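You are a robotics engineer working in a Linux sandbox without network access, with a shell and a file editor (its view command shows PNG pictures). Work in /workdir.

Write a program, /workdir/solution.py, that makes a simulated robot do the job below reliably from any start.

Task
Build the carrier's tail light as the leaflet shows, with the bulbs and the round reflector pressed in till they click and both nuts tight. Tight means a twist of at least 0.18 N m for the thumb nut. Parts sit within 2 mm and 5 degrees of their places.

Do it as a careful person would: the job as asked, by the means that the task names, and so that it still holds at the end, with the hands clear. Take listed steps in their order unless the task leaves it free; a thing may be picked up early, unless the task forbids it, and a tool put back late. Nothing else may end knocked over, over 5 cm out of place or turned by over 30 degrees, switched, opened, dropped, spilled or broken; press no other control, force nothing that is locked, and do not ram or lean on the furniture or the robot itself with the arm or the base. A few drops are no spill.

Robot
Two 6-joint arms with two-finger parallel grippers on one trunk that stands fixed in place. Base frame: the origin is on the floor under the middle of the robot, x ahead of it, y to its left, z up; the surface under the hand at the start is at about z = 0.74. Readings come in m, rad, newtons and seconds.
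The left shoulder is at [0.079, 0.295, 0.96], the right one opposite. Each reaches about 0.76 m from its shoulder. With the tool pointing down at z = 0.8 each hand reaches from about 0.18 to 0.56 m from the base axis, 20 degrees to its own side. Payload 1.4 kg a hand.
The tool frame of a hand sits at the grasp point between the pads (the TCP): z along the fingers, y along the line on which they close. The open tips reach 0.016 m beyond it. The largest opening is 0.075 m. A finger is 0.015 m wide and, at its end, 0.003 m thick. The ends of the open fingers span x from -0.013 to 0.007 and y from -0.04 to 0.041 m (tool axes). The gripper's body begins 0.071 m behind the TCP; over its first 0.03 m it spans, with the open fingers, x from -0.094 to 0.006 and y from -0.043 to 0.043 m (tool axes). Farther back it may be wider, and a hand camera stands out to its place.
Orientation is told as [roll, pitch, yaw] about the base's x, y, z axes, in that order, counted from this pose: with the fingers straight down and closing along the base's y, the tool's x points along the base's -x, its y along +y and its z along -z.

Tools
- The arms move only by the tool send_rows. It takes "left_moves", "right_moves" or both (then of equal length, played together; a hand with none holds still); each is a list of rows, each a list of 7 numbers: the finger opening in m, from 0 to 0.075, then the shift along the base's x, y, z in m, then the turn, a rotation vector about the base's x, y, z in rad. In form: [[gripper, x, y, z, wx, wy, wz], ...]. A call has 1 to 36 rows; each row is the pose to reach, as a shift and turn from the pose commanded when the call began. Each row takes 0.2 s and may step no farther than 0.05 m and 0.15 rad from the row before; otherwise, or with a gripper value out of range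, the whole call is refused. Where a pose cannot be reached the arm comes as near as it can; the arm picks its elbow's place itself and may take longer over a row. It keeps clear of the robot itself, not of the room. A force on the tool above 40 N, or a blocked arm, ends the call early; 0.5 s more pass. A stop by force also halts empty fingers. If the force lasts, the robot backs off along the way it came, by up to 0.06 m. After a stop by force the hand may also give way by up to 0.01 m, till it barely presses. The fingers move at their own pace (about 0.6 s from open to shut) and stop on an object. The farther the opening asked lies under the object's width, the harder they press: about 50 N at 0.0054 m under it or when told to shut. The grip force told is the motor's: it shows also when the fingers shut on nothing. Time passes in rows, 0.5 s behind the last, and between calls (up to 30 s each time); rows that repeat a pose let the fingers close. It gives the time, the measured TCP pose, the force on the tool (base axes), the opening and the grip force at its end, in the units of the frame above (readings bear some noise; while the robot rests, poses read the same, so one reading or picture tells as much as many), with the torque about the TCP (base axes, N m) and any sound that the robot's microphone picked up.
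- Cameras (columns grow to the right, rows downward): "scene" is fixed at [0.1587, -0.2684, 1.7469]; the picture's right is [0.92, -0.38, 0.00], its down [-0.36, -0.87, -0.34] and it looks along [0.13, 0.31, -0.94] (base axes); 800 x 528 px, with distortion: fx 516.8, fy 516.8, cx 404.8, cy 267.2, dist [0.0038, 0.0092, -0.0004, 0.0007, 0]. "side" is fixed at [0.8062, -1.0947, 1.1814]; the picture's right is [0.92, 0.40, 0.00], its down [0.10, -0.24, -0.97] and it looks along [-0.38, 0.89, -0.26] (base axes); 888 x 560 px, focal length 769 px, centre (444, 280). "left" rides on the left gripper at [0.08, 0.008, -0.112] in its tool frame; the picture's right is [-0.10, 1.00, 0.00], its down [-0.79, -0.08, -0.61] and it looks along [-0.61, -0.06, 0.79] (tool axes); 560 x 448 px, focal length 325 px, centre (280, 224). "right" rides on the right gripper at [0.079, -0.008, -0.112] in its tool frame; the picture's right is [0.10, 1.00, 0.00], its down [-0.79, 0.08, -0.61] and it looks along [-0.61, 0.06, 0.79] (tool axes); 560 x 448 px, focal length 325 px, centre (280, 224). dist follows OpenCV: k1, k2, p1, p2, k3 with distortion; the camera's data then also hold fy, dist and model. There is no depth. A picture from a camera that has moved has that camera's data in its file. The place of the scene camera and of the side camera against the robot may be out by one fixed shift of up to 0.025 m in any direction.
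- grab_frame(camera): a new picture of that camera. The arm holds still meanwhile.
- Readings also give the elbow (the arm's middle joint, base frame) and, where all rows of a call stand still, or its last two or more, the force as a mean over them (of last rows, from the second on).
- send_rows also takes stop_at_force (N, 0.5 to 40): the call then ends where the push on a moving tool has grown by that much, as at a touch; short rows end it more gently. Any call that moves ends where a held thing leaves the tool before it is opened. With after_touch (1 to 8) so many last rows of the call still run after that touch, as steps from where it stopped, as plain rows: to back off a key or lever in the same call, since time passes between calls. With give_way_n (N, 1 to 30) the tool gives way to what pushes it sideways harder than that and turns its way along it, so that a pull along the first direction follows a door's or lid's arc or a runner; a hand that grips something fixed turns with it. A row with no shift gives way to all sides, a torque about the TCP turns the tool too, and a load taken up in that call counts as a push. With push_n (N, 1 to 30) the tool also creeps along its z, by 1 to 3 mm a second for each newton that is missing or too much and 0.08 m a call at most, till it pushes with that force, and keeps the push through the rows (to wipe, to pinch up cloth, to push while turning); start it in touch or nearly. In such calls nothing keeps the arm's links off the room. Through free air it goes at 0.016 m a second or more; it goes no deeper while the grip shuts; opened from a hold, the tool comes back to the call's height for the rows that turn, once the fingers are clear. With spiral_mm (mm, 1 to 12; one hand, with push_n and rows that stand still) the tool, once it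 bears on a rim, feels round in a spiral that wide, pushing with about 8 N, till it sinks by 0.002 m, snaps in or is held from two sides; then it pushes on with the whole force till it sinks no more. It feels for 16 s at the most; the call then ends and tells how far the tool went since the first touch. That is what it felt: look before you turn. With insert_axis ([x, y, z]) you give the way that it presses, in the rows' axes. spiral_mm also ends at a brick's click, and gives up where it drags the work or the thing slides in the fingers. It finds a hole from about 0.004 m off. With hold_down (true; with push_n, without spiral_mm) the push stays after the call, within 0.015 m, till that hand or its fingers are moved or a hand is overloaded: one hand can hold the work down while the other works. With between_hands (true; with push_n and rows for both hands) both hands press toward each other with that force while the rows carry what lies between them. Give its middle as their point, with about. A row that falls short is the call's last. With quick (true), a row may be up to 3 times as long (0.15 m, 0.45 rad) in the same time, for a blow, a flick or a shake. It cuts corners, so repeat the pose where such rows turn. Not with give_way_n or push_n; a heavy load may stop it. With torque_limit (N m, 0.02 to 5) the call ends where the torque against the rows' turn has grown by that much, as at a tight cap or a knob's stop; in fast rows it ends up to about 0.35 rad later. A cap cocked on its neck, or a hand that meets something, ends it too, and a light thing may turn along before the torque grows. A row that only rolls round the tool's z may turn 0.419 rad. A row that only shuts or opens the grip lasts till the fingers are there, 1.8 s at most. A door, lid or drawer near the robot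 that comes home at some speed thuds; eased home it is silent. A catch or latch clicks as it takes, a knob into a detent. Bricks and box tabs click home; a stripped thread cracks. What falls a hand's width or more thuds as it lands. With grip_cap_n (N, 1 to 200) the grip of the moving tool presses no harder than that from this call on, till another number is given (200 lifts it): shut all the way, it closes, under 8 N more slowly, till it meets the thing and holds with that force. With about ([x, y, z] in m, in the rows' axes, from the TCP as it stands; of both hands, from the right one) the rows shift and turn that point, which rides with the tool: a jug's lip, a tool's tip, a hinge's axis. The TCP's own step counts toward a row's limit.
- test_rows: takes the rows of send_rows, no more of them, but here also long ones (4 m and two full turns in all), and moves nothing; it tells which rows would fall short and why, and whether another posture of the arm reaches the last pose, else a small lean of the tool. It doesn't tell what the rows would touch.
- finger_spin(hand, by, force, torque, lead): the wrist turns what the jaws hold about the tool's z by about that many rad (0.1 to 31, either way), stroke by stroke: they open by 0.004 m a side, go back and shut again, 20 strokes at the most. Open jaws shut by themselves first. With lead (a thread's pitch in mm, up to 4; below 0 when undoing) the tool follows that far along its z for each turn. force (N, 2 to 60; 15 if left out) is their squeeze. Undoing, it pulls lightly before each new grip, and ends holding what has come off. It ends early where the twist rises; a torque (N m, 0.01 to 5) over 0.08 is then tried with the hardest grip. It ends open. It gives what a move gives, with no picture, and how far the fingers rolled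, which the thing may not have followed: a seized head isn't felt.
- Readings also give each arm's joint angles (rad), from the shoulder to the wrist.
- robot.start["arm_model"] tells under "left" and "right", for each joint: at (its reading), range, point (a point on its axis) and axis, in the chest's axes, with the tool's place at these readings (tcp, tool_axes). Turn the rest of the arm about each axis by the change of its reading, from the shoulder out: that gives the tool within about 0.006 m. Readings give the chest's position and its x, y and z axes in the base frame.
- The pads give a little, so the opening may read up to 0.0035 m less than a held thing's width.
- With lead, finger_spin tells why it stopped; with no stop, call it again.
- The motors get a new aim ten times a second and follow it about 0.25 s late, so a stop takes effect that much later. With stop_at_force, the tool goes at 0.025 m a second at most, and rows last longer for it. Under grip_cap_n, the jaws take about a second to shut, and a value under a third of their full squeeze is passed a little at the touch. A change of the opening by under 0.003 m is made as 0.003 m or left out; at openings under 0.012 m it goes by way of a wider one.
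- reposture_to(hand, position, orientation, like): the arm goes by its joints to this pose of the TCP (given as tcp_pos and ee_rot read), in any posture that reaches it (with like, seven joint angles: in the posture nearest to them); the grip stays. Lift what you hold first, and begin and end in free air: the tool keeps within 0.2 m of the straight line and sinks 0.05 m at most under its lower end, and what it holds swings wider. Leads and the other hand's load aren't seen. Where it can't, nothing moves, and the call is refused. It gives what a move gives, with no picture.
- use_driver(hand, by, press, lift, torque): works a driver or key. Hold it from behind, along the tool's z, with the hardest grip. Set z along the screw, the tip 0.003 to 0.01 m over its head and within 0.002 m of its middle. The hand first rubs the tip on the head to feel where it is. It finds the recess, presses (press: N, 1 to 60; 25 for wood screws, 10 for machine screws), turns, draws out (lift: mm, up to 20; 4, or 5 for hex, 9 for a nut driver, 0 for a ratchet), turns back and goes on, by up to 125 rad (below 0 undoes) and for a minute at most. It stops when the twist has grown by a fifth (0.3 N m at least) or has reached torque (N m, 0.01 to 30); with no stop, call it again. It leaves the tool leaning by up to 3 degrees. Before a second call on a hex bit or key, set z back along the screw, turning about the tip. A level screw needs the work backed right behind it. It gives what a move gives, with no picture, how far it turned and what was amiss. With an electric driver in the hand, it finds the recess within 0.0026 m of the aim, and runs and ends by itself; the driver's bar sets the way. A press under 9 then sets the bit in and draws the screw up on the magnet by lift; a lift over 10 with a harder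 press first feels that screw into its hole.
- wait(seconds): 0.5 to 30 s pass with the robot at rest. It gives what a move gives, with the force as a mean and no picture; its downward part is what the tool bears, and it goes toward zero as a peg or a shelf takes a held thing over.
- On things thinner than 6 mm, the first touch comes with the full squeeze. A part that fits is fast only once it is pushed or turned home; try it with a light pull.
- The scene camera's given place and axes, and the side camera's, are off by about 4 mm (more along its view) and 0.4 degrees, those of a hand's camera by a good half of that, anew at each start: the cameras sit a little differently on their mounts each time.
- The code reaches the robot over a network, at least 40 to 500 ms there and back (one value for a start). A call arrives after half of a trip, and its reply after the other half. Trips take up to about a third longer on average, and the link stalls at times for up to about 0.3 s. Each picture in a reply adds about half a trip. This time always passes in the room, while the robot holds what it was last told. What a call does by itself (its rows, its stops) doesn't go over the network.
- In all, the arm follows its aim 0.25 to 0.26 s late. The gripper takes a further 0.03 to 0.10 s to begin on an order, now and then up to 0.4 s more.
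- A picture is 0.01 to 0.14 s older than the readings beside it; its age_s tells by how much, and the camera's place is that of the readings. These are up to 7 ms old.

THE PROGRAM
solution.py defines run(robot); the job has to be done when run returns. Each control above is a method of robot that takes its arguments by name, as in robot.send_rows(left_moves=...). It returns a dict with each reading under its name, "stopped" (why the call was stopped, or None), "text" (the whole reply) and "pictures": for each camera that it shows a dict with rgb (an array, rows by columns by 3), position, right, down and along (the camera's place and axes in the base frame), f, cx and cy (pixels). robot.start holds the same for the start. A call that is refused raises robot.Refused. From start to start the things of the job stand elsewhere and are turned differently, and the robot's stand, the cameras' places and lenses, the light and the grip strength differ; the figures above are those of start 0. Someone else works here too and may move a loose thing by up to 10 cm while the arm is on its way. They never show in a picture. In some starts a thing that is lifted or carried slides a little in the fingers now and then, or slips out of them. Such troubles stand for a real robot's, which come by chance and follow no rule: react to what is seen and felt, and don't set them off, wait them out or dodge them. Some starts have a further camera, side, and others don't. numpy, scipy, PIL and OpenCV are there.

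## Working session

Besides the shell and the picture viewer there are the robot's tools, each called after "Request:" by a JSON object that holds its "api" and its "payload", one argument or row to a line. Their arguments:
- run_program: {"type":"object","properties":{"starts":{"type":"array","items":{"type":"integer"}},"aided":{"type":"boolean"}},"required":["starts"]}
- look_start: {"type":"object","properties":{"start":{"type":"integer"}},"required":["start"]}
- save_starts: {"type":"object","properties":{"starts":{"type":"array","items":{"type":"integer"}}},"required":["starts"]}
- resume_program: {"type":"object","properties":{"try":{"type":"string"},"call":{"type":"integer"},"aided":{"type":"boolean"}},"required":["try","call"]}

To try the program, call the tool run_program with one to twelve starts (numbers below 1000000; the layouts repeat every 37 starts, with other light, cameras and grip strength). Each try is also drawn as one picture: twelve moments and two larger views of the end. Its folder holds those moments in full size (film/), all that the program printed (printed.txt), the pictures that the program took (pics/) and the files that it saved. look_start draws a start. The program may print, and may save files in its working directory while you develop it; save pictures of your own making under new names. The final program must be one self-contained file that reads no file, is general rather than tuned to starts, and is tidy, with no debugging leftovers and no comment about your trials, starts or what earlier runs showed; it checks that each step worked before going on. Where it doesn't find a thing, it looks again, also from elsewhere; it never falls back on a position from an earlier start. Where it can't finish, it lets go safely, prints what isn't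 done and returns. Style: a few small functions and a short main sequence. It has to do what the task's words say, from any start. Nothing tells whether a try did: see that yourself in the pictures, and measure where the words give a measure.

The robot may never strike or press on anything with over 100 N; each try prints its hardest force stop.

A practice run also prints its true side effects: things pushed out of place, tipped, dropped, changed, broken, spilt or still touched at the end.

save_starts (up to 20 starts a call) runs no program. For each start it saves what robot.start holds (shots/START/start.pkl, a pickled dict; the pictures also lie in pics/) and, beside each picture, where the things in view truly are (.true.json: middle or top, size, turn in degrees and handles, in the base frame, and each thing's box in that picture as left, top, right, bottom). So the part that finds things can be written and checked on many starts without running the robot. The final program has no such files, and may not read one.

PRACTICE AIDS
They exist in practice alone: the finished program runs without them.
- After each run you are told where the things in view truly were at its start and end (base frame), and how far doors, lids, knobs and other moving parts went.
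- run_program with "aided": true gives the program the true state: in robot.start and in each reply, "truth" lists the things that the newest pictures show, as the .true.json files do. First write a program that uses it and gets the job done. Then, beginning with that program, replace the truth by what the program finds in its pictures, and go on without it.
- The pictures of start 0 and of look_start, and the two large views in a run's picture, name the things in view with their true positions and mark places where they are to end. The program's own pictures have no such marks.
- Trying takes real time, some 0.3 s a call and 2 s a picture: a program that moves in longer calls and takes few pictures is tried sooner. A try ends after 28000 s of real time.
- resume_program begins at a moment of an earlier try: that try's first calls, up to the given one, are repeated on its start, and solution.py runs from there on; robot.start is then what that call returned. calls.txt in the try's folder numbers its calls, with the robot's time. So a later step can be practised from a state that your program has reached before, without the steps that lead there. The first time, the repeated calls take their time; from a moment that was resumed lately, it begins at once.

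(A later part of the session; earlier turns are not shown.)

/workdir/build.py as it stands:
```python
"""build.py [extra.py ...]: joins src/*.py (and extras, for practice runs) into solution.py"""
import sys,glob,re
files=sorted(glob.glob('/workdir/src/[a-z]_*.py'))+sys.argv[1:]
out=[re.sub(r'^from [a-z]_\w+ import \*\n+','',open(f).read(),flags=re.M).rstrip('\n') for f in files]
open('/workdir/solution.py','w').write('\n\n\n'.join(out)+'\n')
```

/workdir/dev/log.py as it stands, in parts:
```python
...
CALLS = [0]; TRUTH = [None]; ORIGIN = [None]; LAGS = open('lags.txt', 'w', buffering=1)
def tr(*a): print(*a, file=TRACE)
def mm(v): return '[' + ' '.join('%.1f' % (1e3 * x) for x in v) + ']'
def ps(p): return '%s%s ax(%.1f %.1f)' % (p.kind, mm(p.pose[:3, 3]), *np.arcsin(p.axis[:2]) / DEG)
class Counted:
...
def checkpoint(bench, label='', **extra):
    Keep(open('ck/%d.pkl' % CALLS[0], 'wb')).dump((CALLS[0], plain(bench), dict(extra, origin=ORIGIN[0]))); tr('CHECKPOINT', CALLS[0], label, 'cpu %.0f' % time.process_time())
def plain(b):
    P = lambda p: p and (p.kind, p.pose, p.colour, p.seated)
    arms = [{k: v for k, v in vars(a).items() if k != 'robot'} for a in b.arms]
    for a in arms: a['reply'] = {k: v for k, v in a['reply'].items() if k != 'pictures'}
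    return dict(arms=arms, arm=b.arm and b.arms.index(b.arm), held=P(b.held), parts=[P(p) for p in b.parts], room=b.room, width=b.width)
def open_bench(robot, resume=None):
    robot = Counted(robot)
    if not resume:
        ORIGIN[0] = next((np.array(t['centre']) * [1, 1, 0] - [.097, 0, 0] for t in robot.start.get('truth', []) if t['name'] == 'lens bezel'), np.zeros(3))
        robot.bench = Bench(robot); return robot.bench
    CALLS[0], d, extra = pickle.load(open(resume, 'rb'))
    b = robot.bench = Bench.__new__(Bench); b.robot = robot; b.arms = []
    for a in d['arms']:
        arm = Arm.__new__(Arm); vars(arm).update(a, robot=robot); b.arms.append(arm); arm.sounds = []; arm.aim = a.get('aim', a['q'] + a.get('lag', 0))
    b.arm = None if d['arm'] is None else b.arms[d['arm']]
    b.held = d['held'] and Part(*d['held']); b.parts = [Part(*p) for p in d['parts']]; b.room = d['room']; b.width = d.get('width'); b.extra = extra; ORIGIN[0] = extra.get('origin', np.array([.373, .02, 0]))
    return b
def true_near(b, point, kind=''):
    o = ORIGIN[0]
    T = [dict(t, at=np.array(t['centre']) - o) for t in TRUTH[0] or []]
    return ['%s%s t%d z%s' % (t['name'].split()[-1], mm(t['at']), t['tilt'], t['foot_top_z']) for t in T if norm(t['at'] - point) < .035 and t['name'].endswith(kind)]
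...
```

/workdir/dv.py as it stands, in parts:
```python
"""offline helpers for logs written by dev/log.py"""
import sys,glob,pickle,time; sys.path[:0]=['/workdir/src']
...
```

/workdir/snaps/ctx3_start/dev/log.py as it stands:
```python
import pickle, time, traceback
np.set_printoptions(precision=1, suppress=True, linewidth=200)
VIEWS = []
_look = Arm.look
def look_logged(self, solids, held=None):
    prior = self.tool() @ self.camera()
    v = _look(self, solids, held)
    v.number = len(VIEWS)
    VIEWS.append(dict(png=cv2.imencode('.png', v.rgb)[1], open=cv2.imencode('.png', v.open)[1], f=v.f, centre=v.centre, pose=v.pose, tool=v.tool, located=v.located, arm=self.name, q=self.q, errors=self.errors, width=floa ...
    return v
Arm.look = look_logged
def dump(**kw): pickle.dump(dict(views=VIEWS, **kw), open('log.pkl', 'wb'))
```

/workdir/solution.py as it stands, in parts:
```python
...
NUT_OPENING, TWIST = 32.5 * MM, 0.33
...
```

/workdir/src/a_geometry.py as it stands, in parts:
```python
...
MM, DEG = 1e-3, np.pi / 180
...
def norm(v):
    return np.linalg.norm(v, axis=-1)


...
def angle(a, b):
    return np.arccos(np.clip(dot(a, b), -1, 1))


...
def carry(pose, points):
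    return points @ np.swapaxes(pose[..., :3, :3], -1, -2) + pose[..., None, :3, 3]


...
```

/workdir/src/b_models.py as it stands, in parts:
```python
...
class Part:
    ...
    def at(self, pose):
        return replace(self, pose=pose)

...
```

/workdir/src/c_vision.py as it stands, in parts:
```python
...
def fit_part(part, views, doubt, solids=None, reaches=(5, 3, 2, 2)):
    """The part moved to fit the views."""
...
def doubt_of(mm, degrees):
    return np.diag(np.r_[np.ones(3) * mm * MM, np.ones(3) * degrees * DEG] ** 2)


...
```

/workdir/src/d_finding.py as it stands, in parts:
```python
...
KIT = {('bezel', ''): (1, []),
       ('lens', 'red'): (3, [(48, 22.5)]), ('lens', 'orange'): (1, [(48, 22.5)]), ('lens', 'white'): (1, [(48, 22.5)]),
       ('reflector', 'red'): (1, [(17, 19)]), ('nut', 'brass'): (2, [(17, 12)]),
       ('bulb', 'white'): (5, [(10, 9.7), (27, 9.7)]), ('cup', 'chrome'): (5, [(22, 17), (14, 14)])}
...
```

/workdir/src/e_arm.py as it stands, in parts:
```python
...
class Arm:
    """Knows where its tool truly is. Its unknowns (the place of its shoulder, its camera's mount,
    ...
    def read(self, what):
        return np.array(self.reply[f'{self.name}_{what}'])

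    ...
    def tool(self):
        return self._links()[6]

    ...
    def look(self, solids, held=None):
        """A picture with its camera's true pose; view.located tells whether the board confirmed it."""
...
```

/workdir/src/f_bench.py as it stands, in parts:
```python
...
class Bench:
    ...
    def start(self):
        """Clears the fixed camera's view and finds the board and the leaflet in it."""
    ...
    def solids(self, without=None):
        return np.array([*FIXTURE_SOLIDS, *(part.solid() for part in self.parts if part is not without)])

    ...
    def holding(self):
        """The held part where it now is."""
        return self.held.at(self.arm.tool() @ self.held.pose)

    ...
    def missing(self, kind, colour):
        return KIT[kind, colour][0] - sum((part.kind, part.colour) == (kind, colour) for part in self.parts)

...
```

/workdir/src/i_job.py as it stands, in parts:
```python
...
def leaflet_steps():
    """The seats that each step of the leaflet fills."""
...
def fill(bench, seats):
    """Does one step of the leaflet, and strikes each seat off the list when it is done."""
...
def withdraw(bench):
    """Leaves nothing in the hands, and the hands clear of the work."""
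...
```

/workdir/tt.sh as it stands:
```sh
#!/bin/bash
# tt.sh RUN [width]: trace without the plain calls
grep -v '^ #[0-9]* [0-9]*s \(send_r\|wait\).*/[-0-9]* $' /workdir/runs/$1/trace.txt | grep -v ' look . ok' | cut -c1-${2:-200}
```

```bash
cd /workdir && df -h /workdir | tail -1; du -sh runs runs/018_start0/* | sort -h | tail -5; cat > dev/x.py <<'E'
import builtins
def print(*a, **k):
    builtins.print(*a, **k)
    if 'file' not in k: tr('PRINT', *a)
def after(b, part):
    v = b.look(); q = fit_part(part, [v], doubt_of(1, 2), b.solids(part)); tr('   after', ps(q), 'belief %.2f' % belief(q, [v], b.solids(part))[0], true_near(b, part.middle, part.kind))
_in_hand = in_hand
def in_hand(b, *a):
    old = b.held.middle; v, kept, slid = _in_hand(b, *a); w = b.held.at(v.tool @ b.held.pose)
    tr('   in hand', ps(b.held), 'moved', mm(b.held.middle - old), 'kept %.2f slid %.2f %.1f%s' % (kept[0], slid[0], 1e3 * norm(slid[1].middle - kept[1].middle), ' SLID' if slid[0] > kept[0] + .12 else ''), 'mid', mm(w.middle), 'tilt %.0f' % (angle(w.axis, Z) / DEG), true_near(b, w.middle, w.kind)); return v
_approach = Arm.approach
def approach_logged(self, p, t):
    r = _approach(self, p, t); tr('   approached', mm(t[0]), 'miss', *map(mm, carry(self.tool(), p) - t)); return r
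Arm.approach = approach_logged
_touch_down = touch_down
def touch_down(b, t):
    before = b.holding().marks - t; r = _touch_down(b, t); tr('   touched down from', *map(mm, before), 'miss', *map(mm, b.holding().marks - t), 'BLOCKED' if r > 3 * MM else ''); return r
_plan = plan
def plan(b, p, s):
    w = _plan(b, p, s); tr('PLAN', ps(p), p.colour, '->', ps(w.goal), w.arm.name, 'cost %.1f lean %.0f width %.0f' % (w.cost, np.arctan2(w.hold[0, 2], -w.hold[2, 2]) / DEG, 1e3 * w.width), 'tool z', w.tool[:3, 2].round(2).tolist()); return w
_identify = identify; LAST = [None]
def identify(*a, **k):
    LAST[0] = _identify(*a, **k); return LAST[0]
_examine = Bench.examine
def examine_logged(b, part):
    old = part.middle; r = _examine(b, part); s, p = LAST[0]
    tr('   examined' if r else '   EXAMINE FAILED', p.kind, p.colour, mm(p.middle), 'tilt %.0f' % (angle(p.axis, Z) / DEG), 'belief %.2f' % s, 'moved %.1f' % (1e3 * norm(p.middle - old)), true_near(b, old, part.kind)); return r
Bench.examine = examine_logged
_belief = belief
def belief(*a, **k):
    r = _belief(*a, **k)
    if sys._getframe(1).f_code.co_name == 'take': tr('   hover belief %s %.2f' % (a[0].kind, r[0]), mm(a[0].middle))
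    return r
_find_missing = Bench.find_missing
def find_missing_logged(b, near=None):
    old = list(b.parts); tr('FIND', near is not None and mm(near)); _find_missing(b, near)
    tr('FOUND', *['%s%s' % (p.kind, mm(p.middle)) for p in b.parts if p not in old][:3], 'missing', [s for s in KIT if b.missing(*s)])
Bench.find_missing = find_missing_logged
_next_part = next_part
def next_part(b, seats):
    checkpoint(b, seats[0].kind + str(len(seats))); return _next_part(b, seats)
_tighten = tighten
def tighten(*a):
    r = _tighten(*a); tr('   TWIST %.2f' % r); return r
_init = Bench.__init__
def init_logged(b, robot):
    _init(b, robot); robot.bench = b
Bench.__init__ = init_logged
_run = run
def run(robot):
    robot = Counted(robot)
    ORIGIN[0] = next((np.array(t['centre']) * [1, 1, 0] - [.097, 0, 0] for t in robot.start.get('truth', []) if t['name'] == 'lens bezel'), np.zeros(3))
    t = time.time(); _run(robot); tr('END calls', CALLS[0], 'cpu %.0f real %.0f' % (time.process_time(), time.time() - t))
def resume(robot, path, kinds=None):
    b = open_bench(robot, path); steps = leaflet_steps()
    for seats in steps:
        seats[:] = [s for s in seats if not any(p.seated and p.kind == s.kind and norm(p.middle - s.middle) < .01 for p in b.parts)]
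        if seats and (not kinds or seats[0].kind in kinds): fill(b, seats)
        if seats: break
    withdraw(b); tr('END', [s.kind for seats in steps for s in seats])
E
./py - <<'E'
p='dev/log.py'; s=open(p).read()
s=s.replace("P = lambda p: p and (p.kind, p.pose, p.colour, p.seated)","P = lambda p: p and (p.kind, p.pose, p.colour, p.seated, p.mishaps)")
s=s.replace("b.width = d.get('width');","b.width = d.get('width'); b.snags = [];")
open(p,'w').write(s)
E
cat > sm.sh <<'E'
#!/bin/bash
# sm.sh NNN: the notable events of each try of a batch
for d in /workdir/runs/$1_*; do echo "== $(basename $d) $(grep '^END' $d/trace.txt)"; grep -n 'PRINT\|FAILED\|BLOCKED\|SLID\|^FIND \[\|missing \[(\|heard: [^s]\|stopped\|out of reach' $d/trace.txt | grep -v 'nut tightened' | cut -c1-${2:-170} | head -${3:-14}; done
E
chmod +x sm.sh; ./py build.py dev/log.py dev/x.py
```

```text
/dev/vda        252G  2.8G   79G   4% /
1.1G	runs
```

Request:
{"api": "run_program", "payload": {
  "starts": [2,3,4,5],
  "aided": true
}}

```text
start 2: the program ran to its end; ended at 1363 s after 1182 calls; force stops 0; side effects: none; picture: runs/026_start2/film.png
truly, at the start (base frame, m): reflector cup middle [0.606, 0.417, 0.76], turned 32.0 degrees; orange lens middle [0.329, 0.302, 0.773], turned -90.0 degrees; reflector cup middle [0.563, 0.354, 0.76], turned -90.0 degrees; red lens middle [0.314, 0.169, 0.773], turned 83.0 degrees; reflector cup middle [0.347, 0.239, 0.76], turned -97.0 degrees; red lens middle [0.329, -0.062, 0.773], turned -90.0 degrees; reflector cup middle [0.487, 0.395, 0.76], turned 61.0 degrees; white lens middle [0.338, 0.065, 0.773], turned 71.0 degrees; reflector cup middle [0.394, 0.417, 0.76], turned 172.0 degrees; red lens middle [0.315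, 0.41, 0.773], turned -47.0 degrees; lens bezel middle [0.57, 0.12, 0.763], turned -90.0 degrees; push-fit bulb middle [0.623, -0.086, 0.749], turned 98.0 degrees; push-fit bulb middle [0.632, -0.134, 0.749], turned 114.0 degrees; push-fit bulb middle [0.668, -0.125, 0.749], turned 89.0 degrees; push-fit bulb middle [0.346, -0.002, 0.758], turned -41.0 degrees; push-fit bulb middle [0.299, 0.008, 0.758], turned -18.0 degrees
truly, at the end (base frame, m): reflector cup middle [0.473, 0.064, 0.78], turned -9.0 degrees; orange lens middle [0.329, 0.302, 0.773], turned -90.0 degrees; reflector cup middle [0.474, 0.119, 0.78], turned -152.0 degrees; red lens middle [0.314, 0.169, 0.773], turned 83.0 degrees; reflector cup middle [0.473, 0.232, 0.78], turned -87.0 degrees; red lens middle [0.329, -0.062, 0.773], turned -90.0 degrees; reflector cup middle [0.473, 0.008, 0.78], turned -32.0 degrees; white lens middle [0.338, 0.065, 0.773], turned 71.0 degrees; reflector cup middle [0.473, 0.176, 0.78], turned 140.0 degrees; red lens middle [0.315, 0.41, 0.773], turned -47.0 degrees; lens bezel middle [0.57, 0.12, 0.763], turned -90.0 degrees; push-fit bulb middle [0.406, 0.059, 0.758], turned -109.0 degrees; push-fit bulb middle [0.403, 0.349, 0.767], turned -102.0 degrees; push-fit bulb middle [0.385, 0.003, 0.759], turned 50.0 degrees; push-fit bulb middle [0.473, 0.232, 0.787], turned -176.0 degrees; push-fit bulb middle [0.473, 0.176, 0.787], turned 171.0 degrees
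trying again: the fingers met something over the bulb
trying again: the fingers met something over the bulb
trying again: the fingers met something over the bulb
trying again: the fingers missed the bulb
trying again: the fingers met something over the bulb
trying again: the bulb sits wrong in the hand
trying again: the bulb met something on its way down
trying again: the bulb met something on its way down
trying again: the bulb met something on its way down
trying again: the fingers missed the bulb
trying again: the fingers met something over the bulb
trying again: the fingers missed the bulb
trying again: the bulb does not go into its seat
not done: bulb, bulb, bulb, bulb, lens, lens, lens, lens, lens, bezel, nut, nut, reflector

start 3: the program ran to its end; ended at 3572 s after 2641 calls; force stops 0; side effects: none; picture: runs/026_start3/film.png
truly, at the start (base frame, m): reflector cup middle [0.559, 0.297, 0.76], turned -59.0 degrees; orange lens middle [0.329, 0.202, 0.773], turned -90.0 degrees; reflector cup middle [0.623, 0.263, 0.756], turned 90.0 degrees; red lens middle [0.348, 0.122, 0.773], turned -111.0 degrees; reflector cup middle [0.491, 0.322, 0.76], turned -90.0 degrees; red lens middle [0.339, -0.16, 0.773], turned 83.0 degrees; reflector cup middle [0.444, 0.26, 0.76], turned -2.0 degrees; white lens middle [0.311, -0.049, 0.773], turned -122.0 degrees; reflector cup middle [0.411, 0.363, 0.756], turned -42.0 degrees; red lens middle [0.321, 0.322, 0.773], turned 163.0 degrees; lens bezel middle [0.57, 0.02, 0.763], turned -90.0 degrees; push-fit bulb middle [0.639, -0.245, 0.749], turned -9.0 degrees; push-fit bulb middle [0.529, -0.248, 0.758], turned 78.0 degrees; push-fit bulb middle [0.5, -0.29, 0.767], turned -90.0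 degrees; push-fit bulb middle [0.354, 0.012, 0.758], turned 50.0 degrees; push-fit bulb middle [0.298, -0.247, 0.758], turned 60.0 degrees
truly, at the end (base frame, m): reflector cup middle [0.476, 0.075, 0.78], turned -117.0 degrees; orange lens middle [0.331, 0.202, 0.773], turned -90.0 degrees; reflector cup middle [0.475, -0.037, 0.78], turned 65.0 degrees; red lens middle [0.35, 0.121, 0.773], turned -112.0 degrees; reflector cup middle [0.492, -0.114, 0.78], turned -3.0 degrees; red lens middle [0.341, -0.16, 0.773], turned 83.0 degrees; reflector cup middle [0.475, 0.131, 0.78], turned -12.0 degrees; white lens middle [0.313, -0.049, 0.773], turned -122.0 degrees; reflector cup middle [0.476, 0.019, 0.78], turned -28.0 degrees; red lens middle [0.323, 0.322, 0.773], turned 163.0 degrees; lens bezel middle [0.572, 0.02, 0.763], turned -90.0 degrees; push-fit bulb middle [0.385, -0.069, 0.767], turned -168.0 degrees; push-fit bulb middle [0.394, 0.19, 0.767], turned -128.0 degrees; push-fit bulb middle [0.344, 0.02, 0.767], turned -41.0 degrees; push-fit bulb middle [0.476, -0.093, 0.787], turned 177.0 degrees; push-fit bulb middle [0.476, 0.131, 0.787], turned -157.0 degrees
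trying again: the cup does not go into its seat
trying again: the bulb does not go into its seat
trying again: the fingers missed the bulb
trying again: the bulb does not go into its seat
trying again: the bulb does not go into its seat
  return _methods._mean(a, axis=axis, dtype=dtype,
  ret = ret.dtype.type(ret / rcount)
trying again: the fingers missed the bulb
trying again: the bulb sits wrong in the hand
trying again: the bulb does not go into its seat
trying again: the bulb does not go into its seat
trying again: the bulb does not go into its seat
trying again: the bulb does not go into its seat
trying again: the bulb does not go into its seat
trying again: the bulb does not go into its seat
trying again: the fingers missed the bulb
not done: bulb, bulb, bulb, bulb, bulb, lens, lens, lens, lens, lens, bezel, nut, nut, reflector

start 4: the program ran to its end; ended at 1915 s after 1620 calls; force stops 0; side effects: none; picture: runs/026_start4/film.png
truly, at the start (base frame, m): reflector cup middle [0.542, 0.313, 0.751], turned -96.0 degrees; orange lens middle [0.201, 0.423, 0.769], turned 121.0 degrees; reflector cup middle [0.601, 0.327, 0.751], turned 22.0 degrees; red lens middle [0.219, 0.118, 0.773], turned -15.0 degrees; reflector cup middle [0.336, 0.294, 0.76], turned 18.0 degrees; red lens middle [0.202, -0.096, 0.773], turned -54.0 degrees; reflector cup middle [0.227, 0.234, 0.76], turned -55.0 degrees; white lens middle [0.225, 0.006, 0.773], turned -4.0 degrees; reflector cup middle [0.281, 0.411, 0.756], turned -99.0 degrees; red lens middle [0.207, 0.313, 0.773], turned 56.0 degrees; lens bezel middle [0.47, 0.07, 0.763], turned -90.0 degrees; push-fit bulb middle [0.447, -0.159, 0.758], turned -44.0 degrees; push-fit bulb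 middle [0.4, -0.198, 0.767], turned -90.0 degrees; push-fit bulb middle [0.521, -0.213, 0.753], turned -25.0 degrees; push-fit bulb middle [0.316, -0.184, 0.758], turned -32.0 degrees; push-fit bulb middle [0.257, -0.273, 0.752], turned -63.0 degrees
truly, at the end (base frame, m): reflector cup middle [0.373, 0.015, 0.78], turned -97.0 degrees; orange lens middle [0.201, 0.424, 0.769], turned 121.0 degrees; reflector cup middle [0.373, -0.04, 0.78], turned -127.0 degrees; red lens middle [0.242, 0.369, 0.773], turned 36.0 degrees; reflector cup middle [0.374, 0.127, 0.78], turned -12.0 degrees; red lens middle [0.202, -0.096, 0.773], turned -54.0 degrees; reflector cup middle [0.373, 0.183, 0.78], turned -17.0 degrees; white lens middle [0.322, 0.311, 0.773], turned 47.0 degrees; reflector cup middle [0.374, 0.071, 0.78], turned 163.0 degrees; red lens middle [0.207, 0.313, 0.773], turned 56.0 degrees; lens bezel middle [0.47, 0.07, 0.763], turned -90.0 degrees; push-fit bulb middle [0.374, 0.015, 0.788], turned -105.0 degrees; push-fit bulb middle [0.373, -0.041, 0.787], turned -66.0 degrees; push-fit bulb middle [0.466, 0.131, 0.758], turned -148.0 degrees; push-fit bulb middle [0.374, 0.183, 0.787], turned -49.0 degrees; push-fit bulb middle [0.259, 0.153, 0.767], turned -79.0 degrees
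  return _methods._mean(a, axis=axis, dtype=dtype,
  ret = ret.dtype.type(ret / rcount)
trying again: the cup does not go into its seat
trying again: the fingers missed the bulb
trying again: the bulb sits wrong in the hand
trying again: the fingers missed the bulb
trying again: the bulb met something on its way down
trying again: the bulb met something on its way down
trying again: the bulb met something on its way down
trying again: the fingers missed the bulb
trying again: the fingers missed the bulb
trying again: a pose was out of reach
trying again: the bulb is out of reach
trying again: the bulb does not go into its seat
trying again: the fingers missed the bulb
trying again: the bulb is out of reach
not done: bulb, bulb, bulb, bulb, lens, lens, lens, lens, lens, bezel, nut, nut, reflector

start 5: the program ran to its end; ended at 468 s after 394 calls; force stops 0; side effects: none; picture: runs/026_start5/film.png
truly, at the start (base frame, m): reflector cup middle [0.487, 0.23, 0.76], turned -161.0 degrees; orange lens middle [0.229, 0.102, 0.773], turned -90.0 degrees; reflector cup middle [0.598, 0.176, 0.751], turned -113.0 degrees; red lens middle [0.238, -0.056, 0.773], turned 23.0 degrees; reflector cup middle [0.32, 0.165, 0.76], turned 80.0 degrees; red lens middle [0.192, -0.246, 0.773], turned 169.0 degrees; reflector cup middle [0.375, 0.242, 0.76], turned 157.0 degrees; white lens middle [0.206, -0.336, 0.773], turned 94.0 degrees; reflector cup middle [0.282, 0.228, 0.76], turned -161.0 degrees; red lens middle [0.197, 0.193, 0.773], turned -76.0 degrees; lens bezel middle [0.47, -0.08, 0.763], turned -90.0 degrees; push-fit bulb middle [0.531, -0.082, 0.749], turned 180.0 degrees; push-fit bulb middle [0.501, -0.305, 0.758], turned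 76.0 degrees; push-fit bulb middle [0.491, -0.368, 0.758], turned -30.0 degrees; push-fit bulb middle [0.345, -0.327, 0.767], turned -90.0 degrees; push-fit bulb middle [0.356, -0.404, 0.759], turned 95.0 degrees
truly, at the end (base frame, m): reflector cup middle [0.425, -0.211, 0.766], turned 101.0 degrees; orange lens middle [0.229, 0.102, 0.773], turned -90.0 degrees; reflector cup middle [0.374, -0.136, 0.78], turned -168.0 degrees; red lens middle [0.238, -0.056, 0.773], turned 23.0 degrees; reflector cup middle [0.373, -0.081, 0.78], turned -45.0 degrees; red lens middle [0.192, -0.246, 0.773], turned 169.0 degrees; reflector cup middle [0.373, 0.032, 0.78], turned 130.0 degrees; white lens middle [0.206, -0.336, 0.773], turned 94.0 degrees; reflector cup middle [0.372, -0.024, 0.78], turned -162.0 degrees; red lens middle [0.197, 0.193, 0.773], turned -76.0 degrees; lens bezel middle [0.47, -0.08, 0.763], turned -90.0 degrees; push-fit bulb middle [0.531, -0.082, 0.749], turned 180.0 degrees; push-fit bulb middle [0.501, -0.305, 0.758], turned 76.0 degrees; push-fit bulb middle [0.491, -0.368, 0.758], turned -30.0 degrees; push-fit bulb middle [0.345, -0.327, 0.767], turned -90.0 degrees; push-fit bulb middle [0.356, -0.404, 0.759], turned 95.0 degrees
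trying again: the fingers met something over the cup
  return _methods._mean(a, axis=axis, dtype=dtype,
  ret = ret.dtype.type(ret / rcount)
trying again: the cup does not go into its seat
trying again: the cup sits wrong in the hand
trying again: the cup sits wrong in the hand
trying again: the cup sits wrong in the hand
trying again: the cup sits wrong in the hand
trying again: the cup sits wrong in the hand
trying again: the cup sits wrong in the hand
trying again: the cup sits wrong in the hand
trying again: the cup sits wrong in the hand
trying again: the cup sits wrong in the hand
trying again: the cup sits wrong in the hand
trying again: the cup sits wrong in the hand
not done: cup, bulb, bulb, bulb, bulb, bulb, lens, lens, lens, lens, lens, bezel, nut, nut, reflector
```

```bash
cd /workdir && ./sm.sh 026
```

```text
== 026_start2 END calls 1182 cpu 103 real 1573
173:   EXAMINE FAILED cup chrome [16.5 272.0 759.4] tilt 0 belief 0.07 moved 3.9 []
174:FIND [14.0 274.9 759.4]
292:   touched down from [-0.1 -0.2 16.5] miss [0.6 -1.3 7.0] BLOCKED
363:   touched down from [-0.1 -0.4 17.5] miss [1.5 -3.0 10.7] BLOCKED
508:PRINT trying again: the fingers met something over the bulb
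696:PRINT trying again: the fingers met something over the bulb
810:   EXAMINE FAILED bulb white [-0.3 55.7 788.4] tilt 1 belief 0.00 moved 0.0 ['bulb[0.0 56.0 788.0] t0 z[0.77, 0.806]']
811:FIND [-0.3 55.7 788.4]
861:PRINT trying again: the fingers met something over the bulb
895:PRINT trying again: the fingers missed the bulb
932:PRINT trying again: the fingers met something over the bulb
976:   in hand bulb[15.6 0.0 14.5] ax(-68.7 -0.0) moved [-8.4 -0.1 -10.1] kept 0.00 slid 0.42 13.1 SLID mid [-101.3 106.2 791.2] tilt 13 ['bulb[-99.0 110.0 778.0] t7 z[0.
977:PRINT trying again: the bulb sits wrong in the hand
983:   in hand bulb[22.5 0.3 28.0] ax(-60.9 -0.2) moved [8.1 0.3 11.3] kept -0.06 slid 0.53 13.5 SLID mid [-84.7 -218.1 763.6] tilt 82 ['bulb[-85.0 -218.0 764.0] t84 z[0.
== 026_start3 END calls 2641 cpu 137 real 5868
50:   EXAMINE FAILED bulb white [-185.8 -7.4 748.4] tilt 89 belief 0.29 moved 8.6 []
94:   in hand cup[5.1 0.1 18.4] ax(-5.3 -0.8) moved [4.4 -0.1 -6.5] kept 0.22 slid 0.35 7.9 SLID mid [14.6 300.9 797.8] tilt 1 ['cup[19.0 301.0 792.0] t0 z[0.781, 0.803]'
115:   touched down from [-0.1 0.0 17.1] miss [6.4 -3.8 7.7] BLOCKED
126:   in hand cup[10.9 0.9 15.3] ax(-31.2 -1.1) moved [0.3 -0.0 -2.3] kept 0.02 slid 0.32 2.3 SLID mid [0.2 112.8 802.7] tilt 23 ['cup[2.0 111.0 797.0] t34 z[0.778, 0.81
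134:   touched down from [-2.7 1.2 23.0] miss [15.5 -6.0 7.2] BLOCKED
146:   in hand cup[2.4 0.7 14.7] ax(-14.4 -1.2) moved [-5.5 -0.2 -1.8] kept 0.10 slid 0.23 6.0 SLID mid [8.4 108.8 799.3] tilt 5 ['cup[4.0 111.0 801.0] t114 z[0.775, 0.82
150:   touched down from [1.5 -0.3 18.6] miss [1.6 -0.5 16.9] BLOCKED
177:   touched down from [-0.7 -0.0 18.2] miss [-0.6 -0.0 16.8] BLOCKED
189:   in hand cup[2.4 1.2 14.9] ax(6.0 -1.0) moved [3.8 0.4 -0.1] kept 0.15 slid 0.29 3.9 SLID mid [-2.4 112.8 797.6] tilt 15 ['cup[-4.0 113.0 800.0] t115 z[0.774, 0.826
196:   touched down from [0.4 1.1 18.0] miss [0.2 0.6 16.5] BLOCKED
217:   touched down from [-0.1 -0.7 18.1] miss [0.1 -0.9 15.7] BLOCKED
219:PRINT trying again: the cup does not go into its seat
440:   touched down from [0.4 -0.3 16.2] miss [0.8 0.2 4.3] BLOCKED
450:   touched down from [0.4 -0.1 17.5] miss [0.5 -0.6 4.4] BLOCKED
== 026_start4 END calls 1620 cpu 135 real 2316
268:   touched down from [0.5 -0.9 15.6] miss [4.0 -6.1 8.8] BLOCKED
278:   in hand cup[5.7 0.6 21.3] ax(-33.7 -0.9) moved [0.6 0.1 0.8] kept 0.07 slid 0.50 1.1 SLID mid [0.7 -112.3 796.1] tilt 16 ['cup[0.0 -112.0 797.0] t20 z[0.778, 0.815
281:   touched down from [0.3 0.1 18.1] miss [-0.3 0.1 3.4] BLOCKED
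300:   touched down from [0.8 0.1 15.8] miss [0.5 0.3 3.9] BLOCKED
312:   touched down from [-1.8 1.0 19.7] miss [-0.2 -0.4 3.3] BLOCKED
324:   touched down from [-0.4 1.7 17.6] miss [0.3 0.4 3.5] BLOCKED
333:   touched down from [0.0 -1.3 17.4] miss [3.3 -6.0 4.9] BLOCKED
335:PRINT trying again: the cup does not go into its seat
401:   in hand cup[2.9 0.6 21.6] ax(3.6 -0.8) moved [4.4 0.1 -4.2] kept 0.26 slid 0.44 6.1 SLID mid [-3.9 1.3 807.2] tilt 3 ['cup[-2.0 0.0 804.0] t1 z[0.792, 0.815]']
423:   EXAMINE FAILED cup chrome [-93.8 -183.9 765.9] tilt 71 belief 0.07 moved 7.0 []
424:FIND [-90.6 -190.1 765.2]
648:   in hand bulb[22.0 0.2 25.4] ax(-54.4 -0.5) moved [1.2 -0.1 -3.5] kept 0.58 slid 0.71 2.8 SLID mid [-89.1 -192.3 781.1] tilt 0 ['bulb[-89.0 -190.0 780.0] t7 z[0.761
721:   EXAMINE FAILED bulb white [-0.9 -55.0 788.7] tilt 2 belief 0.00 moved 0.0 ['bulb[0.0 -56.0 788.0] t0 z[0.77, 0.806]']
722:FIND [-0.9 -55.0 788.7]
== 026_start5 END calls 394 cpu 40 real 578
167:   EXAMINE FAILED cup chrome [-61.0 256.1 767.0] tilt 73 belief 0.06 moved 15.6 []
168:FIND [-52.7 245.0 759.8]
256:PRINT trying again: the fingers met something over the cup
384:   touched down from [-0.1 0.3 15.2] miss [3.2 -5.2 9.5] BLOCKED
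391:   in hand cup[11.7 0.2 15.9] ax(-32.9 0.4) moved [2.6 -0.1 -6.3] kept 0.15 slid 0.43 6.7 SLID mid [-2.0 -107.4 799.1] tilt 4 ['cup[0.0 -113.0 794.0] t14 z[0.777, 0.8
399:   touched down from [-1.0 0.5 20.7] miss [1.4 -2.3 11.9] BLOCKED
404:   in hand cup[14.2 0.5 12.6] ax(-38.0 0.3) moved [1.7 0.2 -2.8] kept 0.19 slid 0.36 3.3 SLID mid [-0.3 -109.3 796.2] tilt 8 ['cup[3.0 -117.0 790.0] t17 z[0.772, 0.80
410:   touched down from [1.3 0.3 19.8] miss [2.2 -1.8 12.2] BLOCKED
422:   touched down from [-1.1 -0.1 18.7] miss [1.4 -3.5 11.4] BLOCKED
429:   in hand cup[17.0 0.7 3.2] ax(-38.8 1.1) moved [3.1 0.4 -8.9] kept 0.06 slid 0.21 9.5 SLID mid [-2.2 -105.7 801.0] tilt 8 ['cup[4.0 -119.0 790.0] t25 z[0.769, 0.81]
433:   touched down from [0.3 1.1 24.6] miss [5.2 -7.8 14.2] BLOCKED
451:   touched down from [-0.1 -1.1 17.5] miss [3.0 -6.7 12.6] BLOCKED
453:PRINT trying again: the cup does not go into its seat
457:   in hand cup[7.8 0.5 -6.4] ax(-56.1 1.3) moved [-11.0 -0.0 -6.9] kept 0.19 slid 0.35 12.3 SLID mid [4.6 -121.8 835.2] tilt 22 ['cup[8.0 -129.0 813.0] t35 z[0.79, 0.
```

```bash
cd /workdir
./tt.sh 026_start2 230 | grep -v CHECKP | sed -n '12,75p' | sed 's/ z\[[^]]*\]//; s/ tool z.*//; s/in hand [a-z]*//'
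```

```text
   [1.2 -0.1 24.5] ax(-1.7 1.1) moved [0.2 0.0 -0.1] kept 0.41 slid 0.41 6.2 mid [-0.7 111.1 806.8] tilt 1 ['cup[-1.0 111.0 807.0] t0']
   approached [0.0 112.0 785.4] miss [0.0 -0.3 0.3]
   [1.2 -0.1 24.5] ax(-1.6 1.3) moved [-0.0 0.0 -0.0] kept 0.39 slid 0.48 1.5 mid [0.3 111.6 796.6] tilt 0 ['cup[0.0 112.0 797.0] t0']
   touched down from [0.3 -0.4 16.6] miss [0.1 -0.6 -0.9] 
   examined cup chrome [-0.3 112.0 780.0] tilt 0 belief 0.53 moved 1.1 ['cup[-1.0 112.0 780.0] t0']
   examined cup chrome [-78.6 296.9 760.4] tilt 1 belief 0.52 moved 0.6 ['cup[-79.0 297.0 760.0] t0']
PLAN cup[-78.5 296.8 749.4] ax(-0.6 0.2) chrome -> cup[0.0 56.0 769.0] ax(0.0 0.0) left cost 0.0 lean 0 width 37
   hover belief cup 0.48 [-79.2 296.9 760.3]
   approached [-80.1 296.6 763.3] miss [-1.0 -0.1 -1.8]
   [-2.2 0.6 24.1] ax(-1.0 -1.0) moved [-0.3 0.3 0.0] kept 0.44 slid 0.40 5.4 mid [-75.8 298.4 792.9] tilt 1 ['cup[-76.0 299.0 793.0] t0']
   [-2.3 0.7 24.2] ax(-0.9 -1.0) moved [-0.1 0.1 0.0] kept 0.46 slid 0.47 4.3 mid [-1.6 54.9 806.0] tilt 0 ['cup[-2.0 55.0 806.0] t1']
   approached [0.0 56.0 785.4] miss [0.1 -0.3 1.2]
   [-2.4 0.7 24.2] ax(-0.8 -0.9) moved [-0.0 -0.0 0.0] kept 0.42 slid 0.50 3.6 mid [0.0 56.2 798.0] tilt 1 ['cup[0.0 56.0 797.0] t1']
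   touched down from [0.2 -0.1 17.8] miss [0.1 0.0 0.1] 
   examined cup chrome [0.1 56.3 780.1] tilt 1 belief 0.41 moved 0.3 ['cup[0.0 56.0 780.0] t0']
   EXAMINE FAILED cup chrome [16.5 272.0 759.4] tilt 0 belief 0.07 moved 3.9 []
FIND [14.0 274.9 759.4]
FOUND cup[-25.6 216.5 759.9] missing []
   examined cup chrome [90.1 234.1 759.8] tilt 1 belief 0.57 moved 0.3 ['cup[90.0 234.0 760.0] t0']
PLAN cup[89.9 234.2 748.8] ax(0.9 -0.4) chrome -> cup[0.0 0.0 769.0] ax(0.0 0.0) left cost 0.2 lean 0 width 37
   hover belief cup 0.50 [89.7 234.4 759.8]
   approached [90.2 233.5 762.8] miss [-0.4 0.0 -0.2]
   [-0.1 -0.0 26.2] ax(-0.1 0.2) moved [0.6 0.1 0.2] kept 0.46 slid 0.46 2.8 mid [90.9 234.2 789.7] tilt 0 ['cup[91.0 234.0 790.0] t0']
   [0.0 0.0 26.2] ax(-0.5 0.3) moved [0.1 0.1 -0.0] kept 0.43 slid 0.47 5.8 mid [0.5 -0.2 805.6] tilt 1 ['cup[0.0 0.0 805.0] t1']
   approached [0.0 0.0 785.4] miss [-0.3 0.0 -2.0]
   [0.0 0.1 26.1] ax(-0.6 0.4) moved [-0.0 0.1 -0.0] kept 0.40 slid 0.49 7.2 mid [-0.0 0.2 794.5] tilt 0 ['cup[0.0 0.0 794.0] t0']
   touched down from [-0.2 0.1 14.5] miss [0.9 -0.1 -0.2] 
   examined cup chrome [0.5 -0.2 780.7] tilt 0 belief 0.44 moved 0.9 ['cup[1.0 0.0 780.0] t0']
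   examined cup chrome [133.1 297.3 759.6] tilt 0 belief 0.51 moved 0.8 ['cup[133.0 297.0 760.0] t1']
PLAN cup[133.1 297.3 748.6] ax(0.3 0.1) chrome -> cup[0.0 -56.0 769.0] ax(0.0 0.0) left cost 0.7 lean -25 width 37
   hover belief cup 0.38 [133.4 297.2 759.6]
   approached [134.4 297.4 762.6] miss [-0.2 0.2 -0.7]
   [7.7 0.1 23.6] ax(-23.1 -0.4) moved [-0.0 -0.0 -0.4] kept 0.36 slid 0.38 0.5 mid [130.5 297.1 785.0] tilt 1 ['cup[131.0 298.0 785.0] t2']
   [8.0 0.5 23.6] ax(-23.6 -0.3) moved [0.2 0.5 0.0] kept 0.41 slid 0.37 2.7 mid [-0.4 -57.8 804.1] tilt 1 ['cup[0.0 -58.0 803.0] t3']
   approached [0.0 -56.0 785.4] miss [-0.1 -0.1 -0.1]
   [8.1 0.6 23.6] ax(-23.7 -0.2) moved [0.0 0.1 0.0] kept 0.41 slid 0.39 1.8 mid [0.0 -56.5 796.6] tilt 1 ['cup[1.0 -57.0 796.0] t4']
   touched down from [-0.1 -0.2 16.5] miss [0.6 -1.3 7.0] BLOCKED
   approached [0.0 -56.0 785.4] miss [-0.3 0.3 -1.9]
   [7.9 0.6 23.5] ax(-23.9 -0.4) moved [-0.2 0.0 -0.1] kept 0.30 slid 0.34 6.3 mid [0.1 -55.6 794.4] tilt 1 ['cup[0.0 -56.0 794.0] t10']
   touched down from [-0.1 0.4 14.5] miss [-0.3 -0.4 1.3] 
   examined cup chrome [-0.7 -55.6 782.0] tilt 1 belief 0.54 moved 1.3 ['cup[0.0 -56.0 780.0] t0']
   examined cup chrome [-25.6 216.6 760.4] tilt 1 belief 0.62 moved 0.5 ['cup[-26.0 217.0 760.0] t0']
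PLAN cup[-25.7 216.4 749.4] ax(0.6 0.7) chrome -> cup[0.0 -112.0 769.0] ax(0.0 0.0) left cost 0.2 lean 5 width 37
   hover belief cup 0.42 [-25.5 216.5 760.3]
   approached [-26.2 217.7 763.4] miss [-0.4 0.0 0.7]
   [-2.6 0.4 25.2] ax(5.2 -0.6) moved [0.0 0.2 -0.2] kept 0.48 slid 0.46 0.2 mid [-22.0 216.5 791.8] tilt 1 ['cup[-22.0 217.0 791.0] t0']
   [-2.5 0.4 25.2] ax(5.0 -0.8) moved [-0.0 -0.0 0.0] kept 0.50 slid 0.44 6.9 mid [0.6 -112.3 802.9] tilt 0 ['cup[1.0 -112.0 802.0] t0']
   approached [0.0 -112.0 785.4] miss [-0.4 -0.1 0.8]
   [-2.5 0.4 25.2] ax(5.0 -0.9) moved [-0.0 -0.0 0.0] kept 0.46 slid 0.33 3.4 mid [0.2 -112.6 797.6] tilt 0 ['cup[0.0 -113.0 797.0] t0']
   touched down from [-0.1 -0.4 17.5] miss [1.5 -3.0 10.7] BLOCKED
   approached [0.0 -112.0 785.4] miss [-0.3 0.0 -1.1]
   [-2.6 0.4 25.2] ax(5.1 -0.9) moved [-0.0 -0.0 0.0] kept 0.47 slid 0.50 1.2 mid [-0.0 -111.9 795.5] tilt 1 ['cup[0.0 -112.0 795.0] t1']
   touched down from [-0.1 0.0 15.5] miss [-0.5 0.4 -0.1] 
   examined cup chrome [-0.0 -111.3 780.8] tilt 1 belief 0.54 moved 1.0 ['cup[0.0 -112.0 780.0] t0']
   examined bulb white [-174.1 -110.5 759.7] tilt 88 belief 0.49 moved 1.9 ['bulb[-174.0 -111.0 759.0] t90']
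PLAN bulb[-157.0 -115.9 759.0] ax(-72.4 17.5) white -> bulb[-109.0 94.4 758.3] ax(30.0 60.0) left cost 5.4 lean 95 width 19
   hover belief bulb 0.57 [-174.0 -110.4 759.7]
   approached [-184.0 -107.2 760.7] miss [0.1 0.4 -1.2]
   [-28.0 -0.1 9.5] ax(86.3 0.5) moved [0.6 0.0 0.2] kept 0.37 slid 0.43 5.8 mid [-172.5 -110.8 789.2] tilt 87 ['bulb[-172.0 -111.0 788.0] t90']
   [-27.6 -0.2 9.1] ax(85.7 0.4) moved [0.5 -0.1 -0.2] kept 0.32 slid 0.29 9.2 mid [-102.9 110.6 770.3] tilt 91 ['bulb[-103.0 109.0 769.0] t93']
   approached [-109.0 94.4 762.3] miss [-0.1 0.2 0.5]
   touched down from [-0.1 0.2 4.5] miss [0.6 0.7 1.2] 
   examined bulb white [-126.2 -120.3 758.8] tilt 88 belief 0.58 moved 2.0 ['bulb[-126.0 -120.0 759.0] t90']
PLAN bulb[-112.6 -132.1 758.2] ax(-48.9 41.0) white -> bulb[-73.1 212.3 758.3] ax(10.0 80.0) left cost 5.4 lean 90 width 19
```

```bash
cd /workdir; ls; wc -l src/*.py
```

```text
__pycache__
ba.py
build.py
dev
dv.py
kin.py
pics
py
runs
shots
show.py
sm.sh
snap.sh
snaps
solution.py
src
start0
tmp
tt.sh
util.py
  109 src/a_geometry.py
  264 src/b_models.py
  210 src/c_vision.py
  183 src/d_finding.py
  204 src/e_arm.py
  156 src/f_bench.py
  159 src/g_planning.py
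  185 src/h_skills.py
  134 src/i_job.py
 1604 total
```

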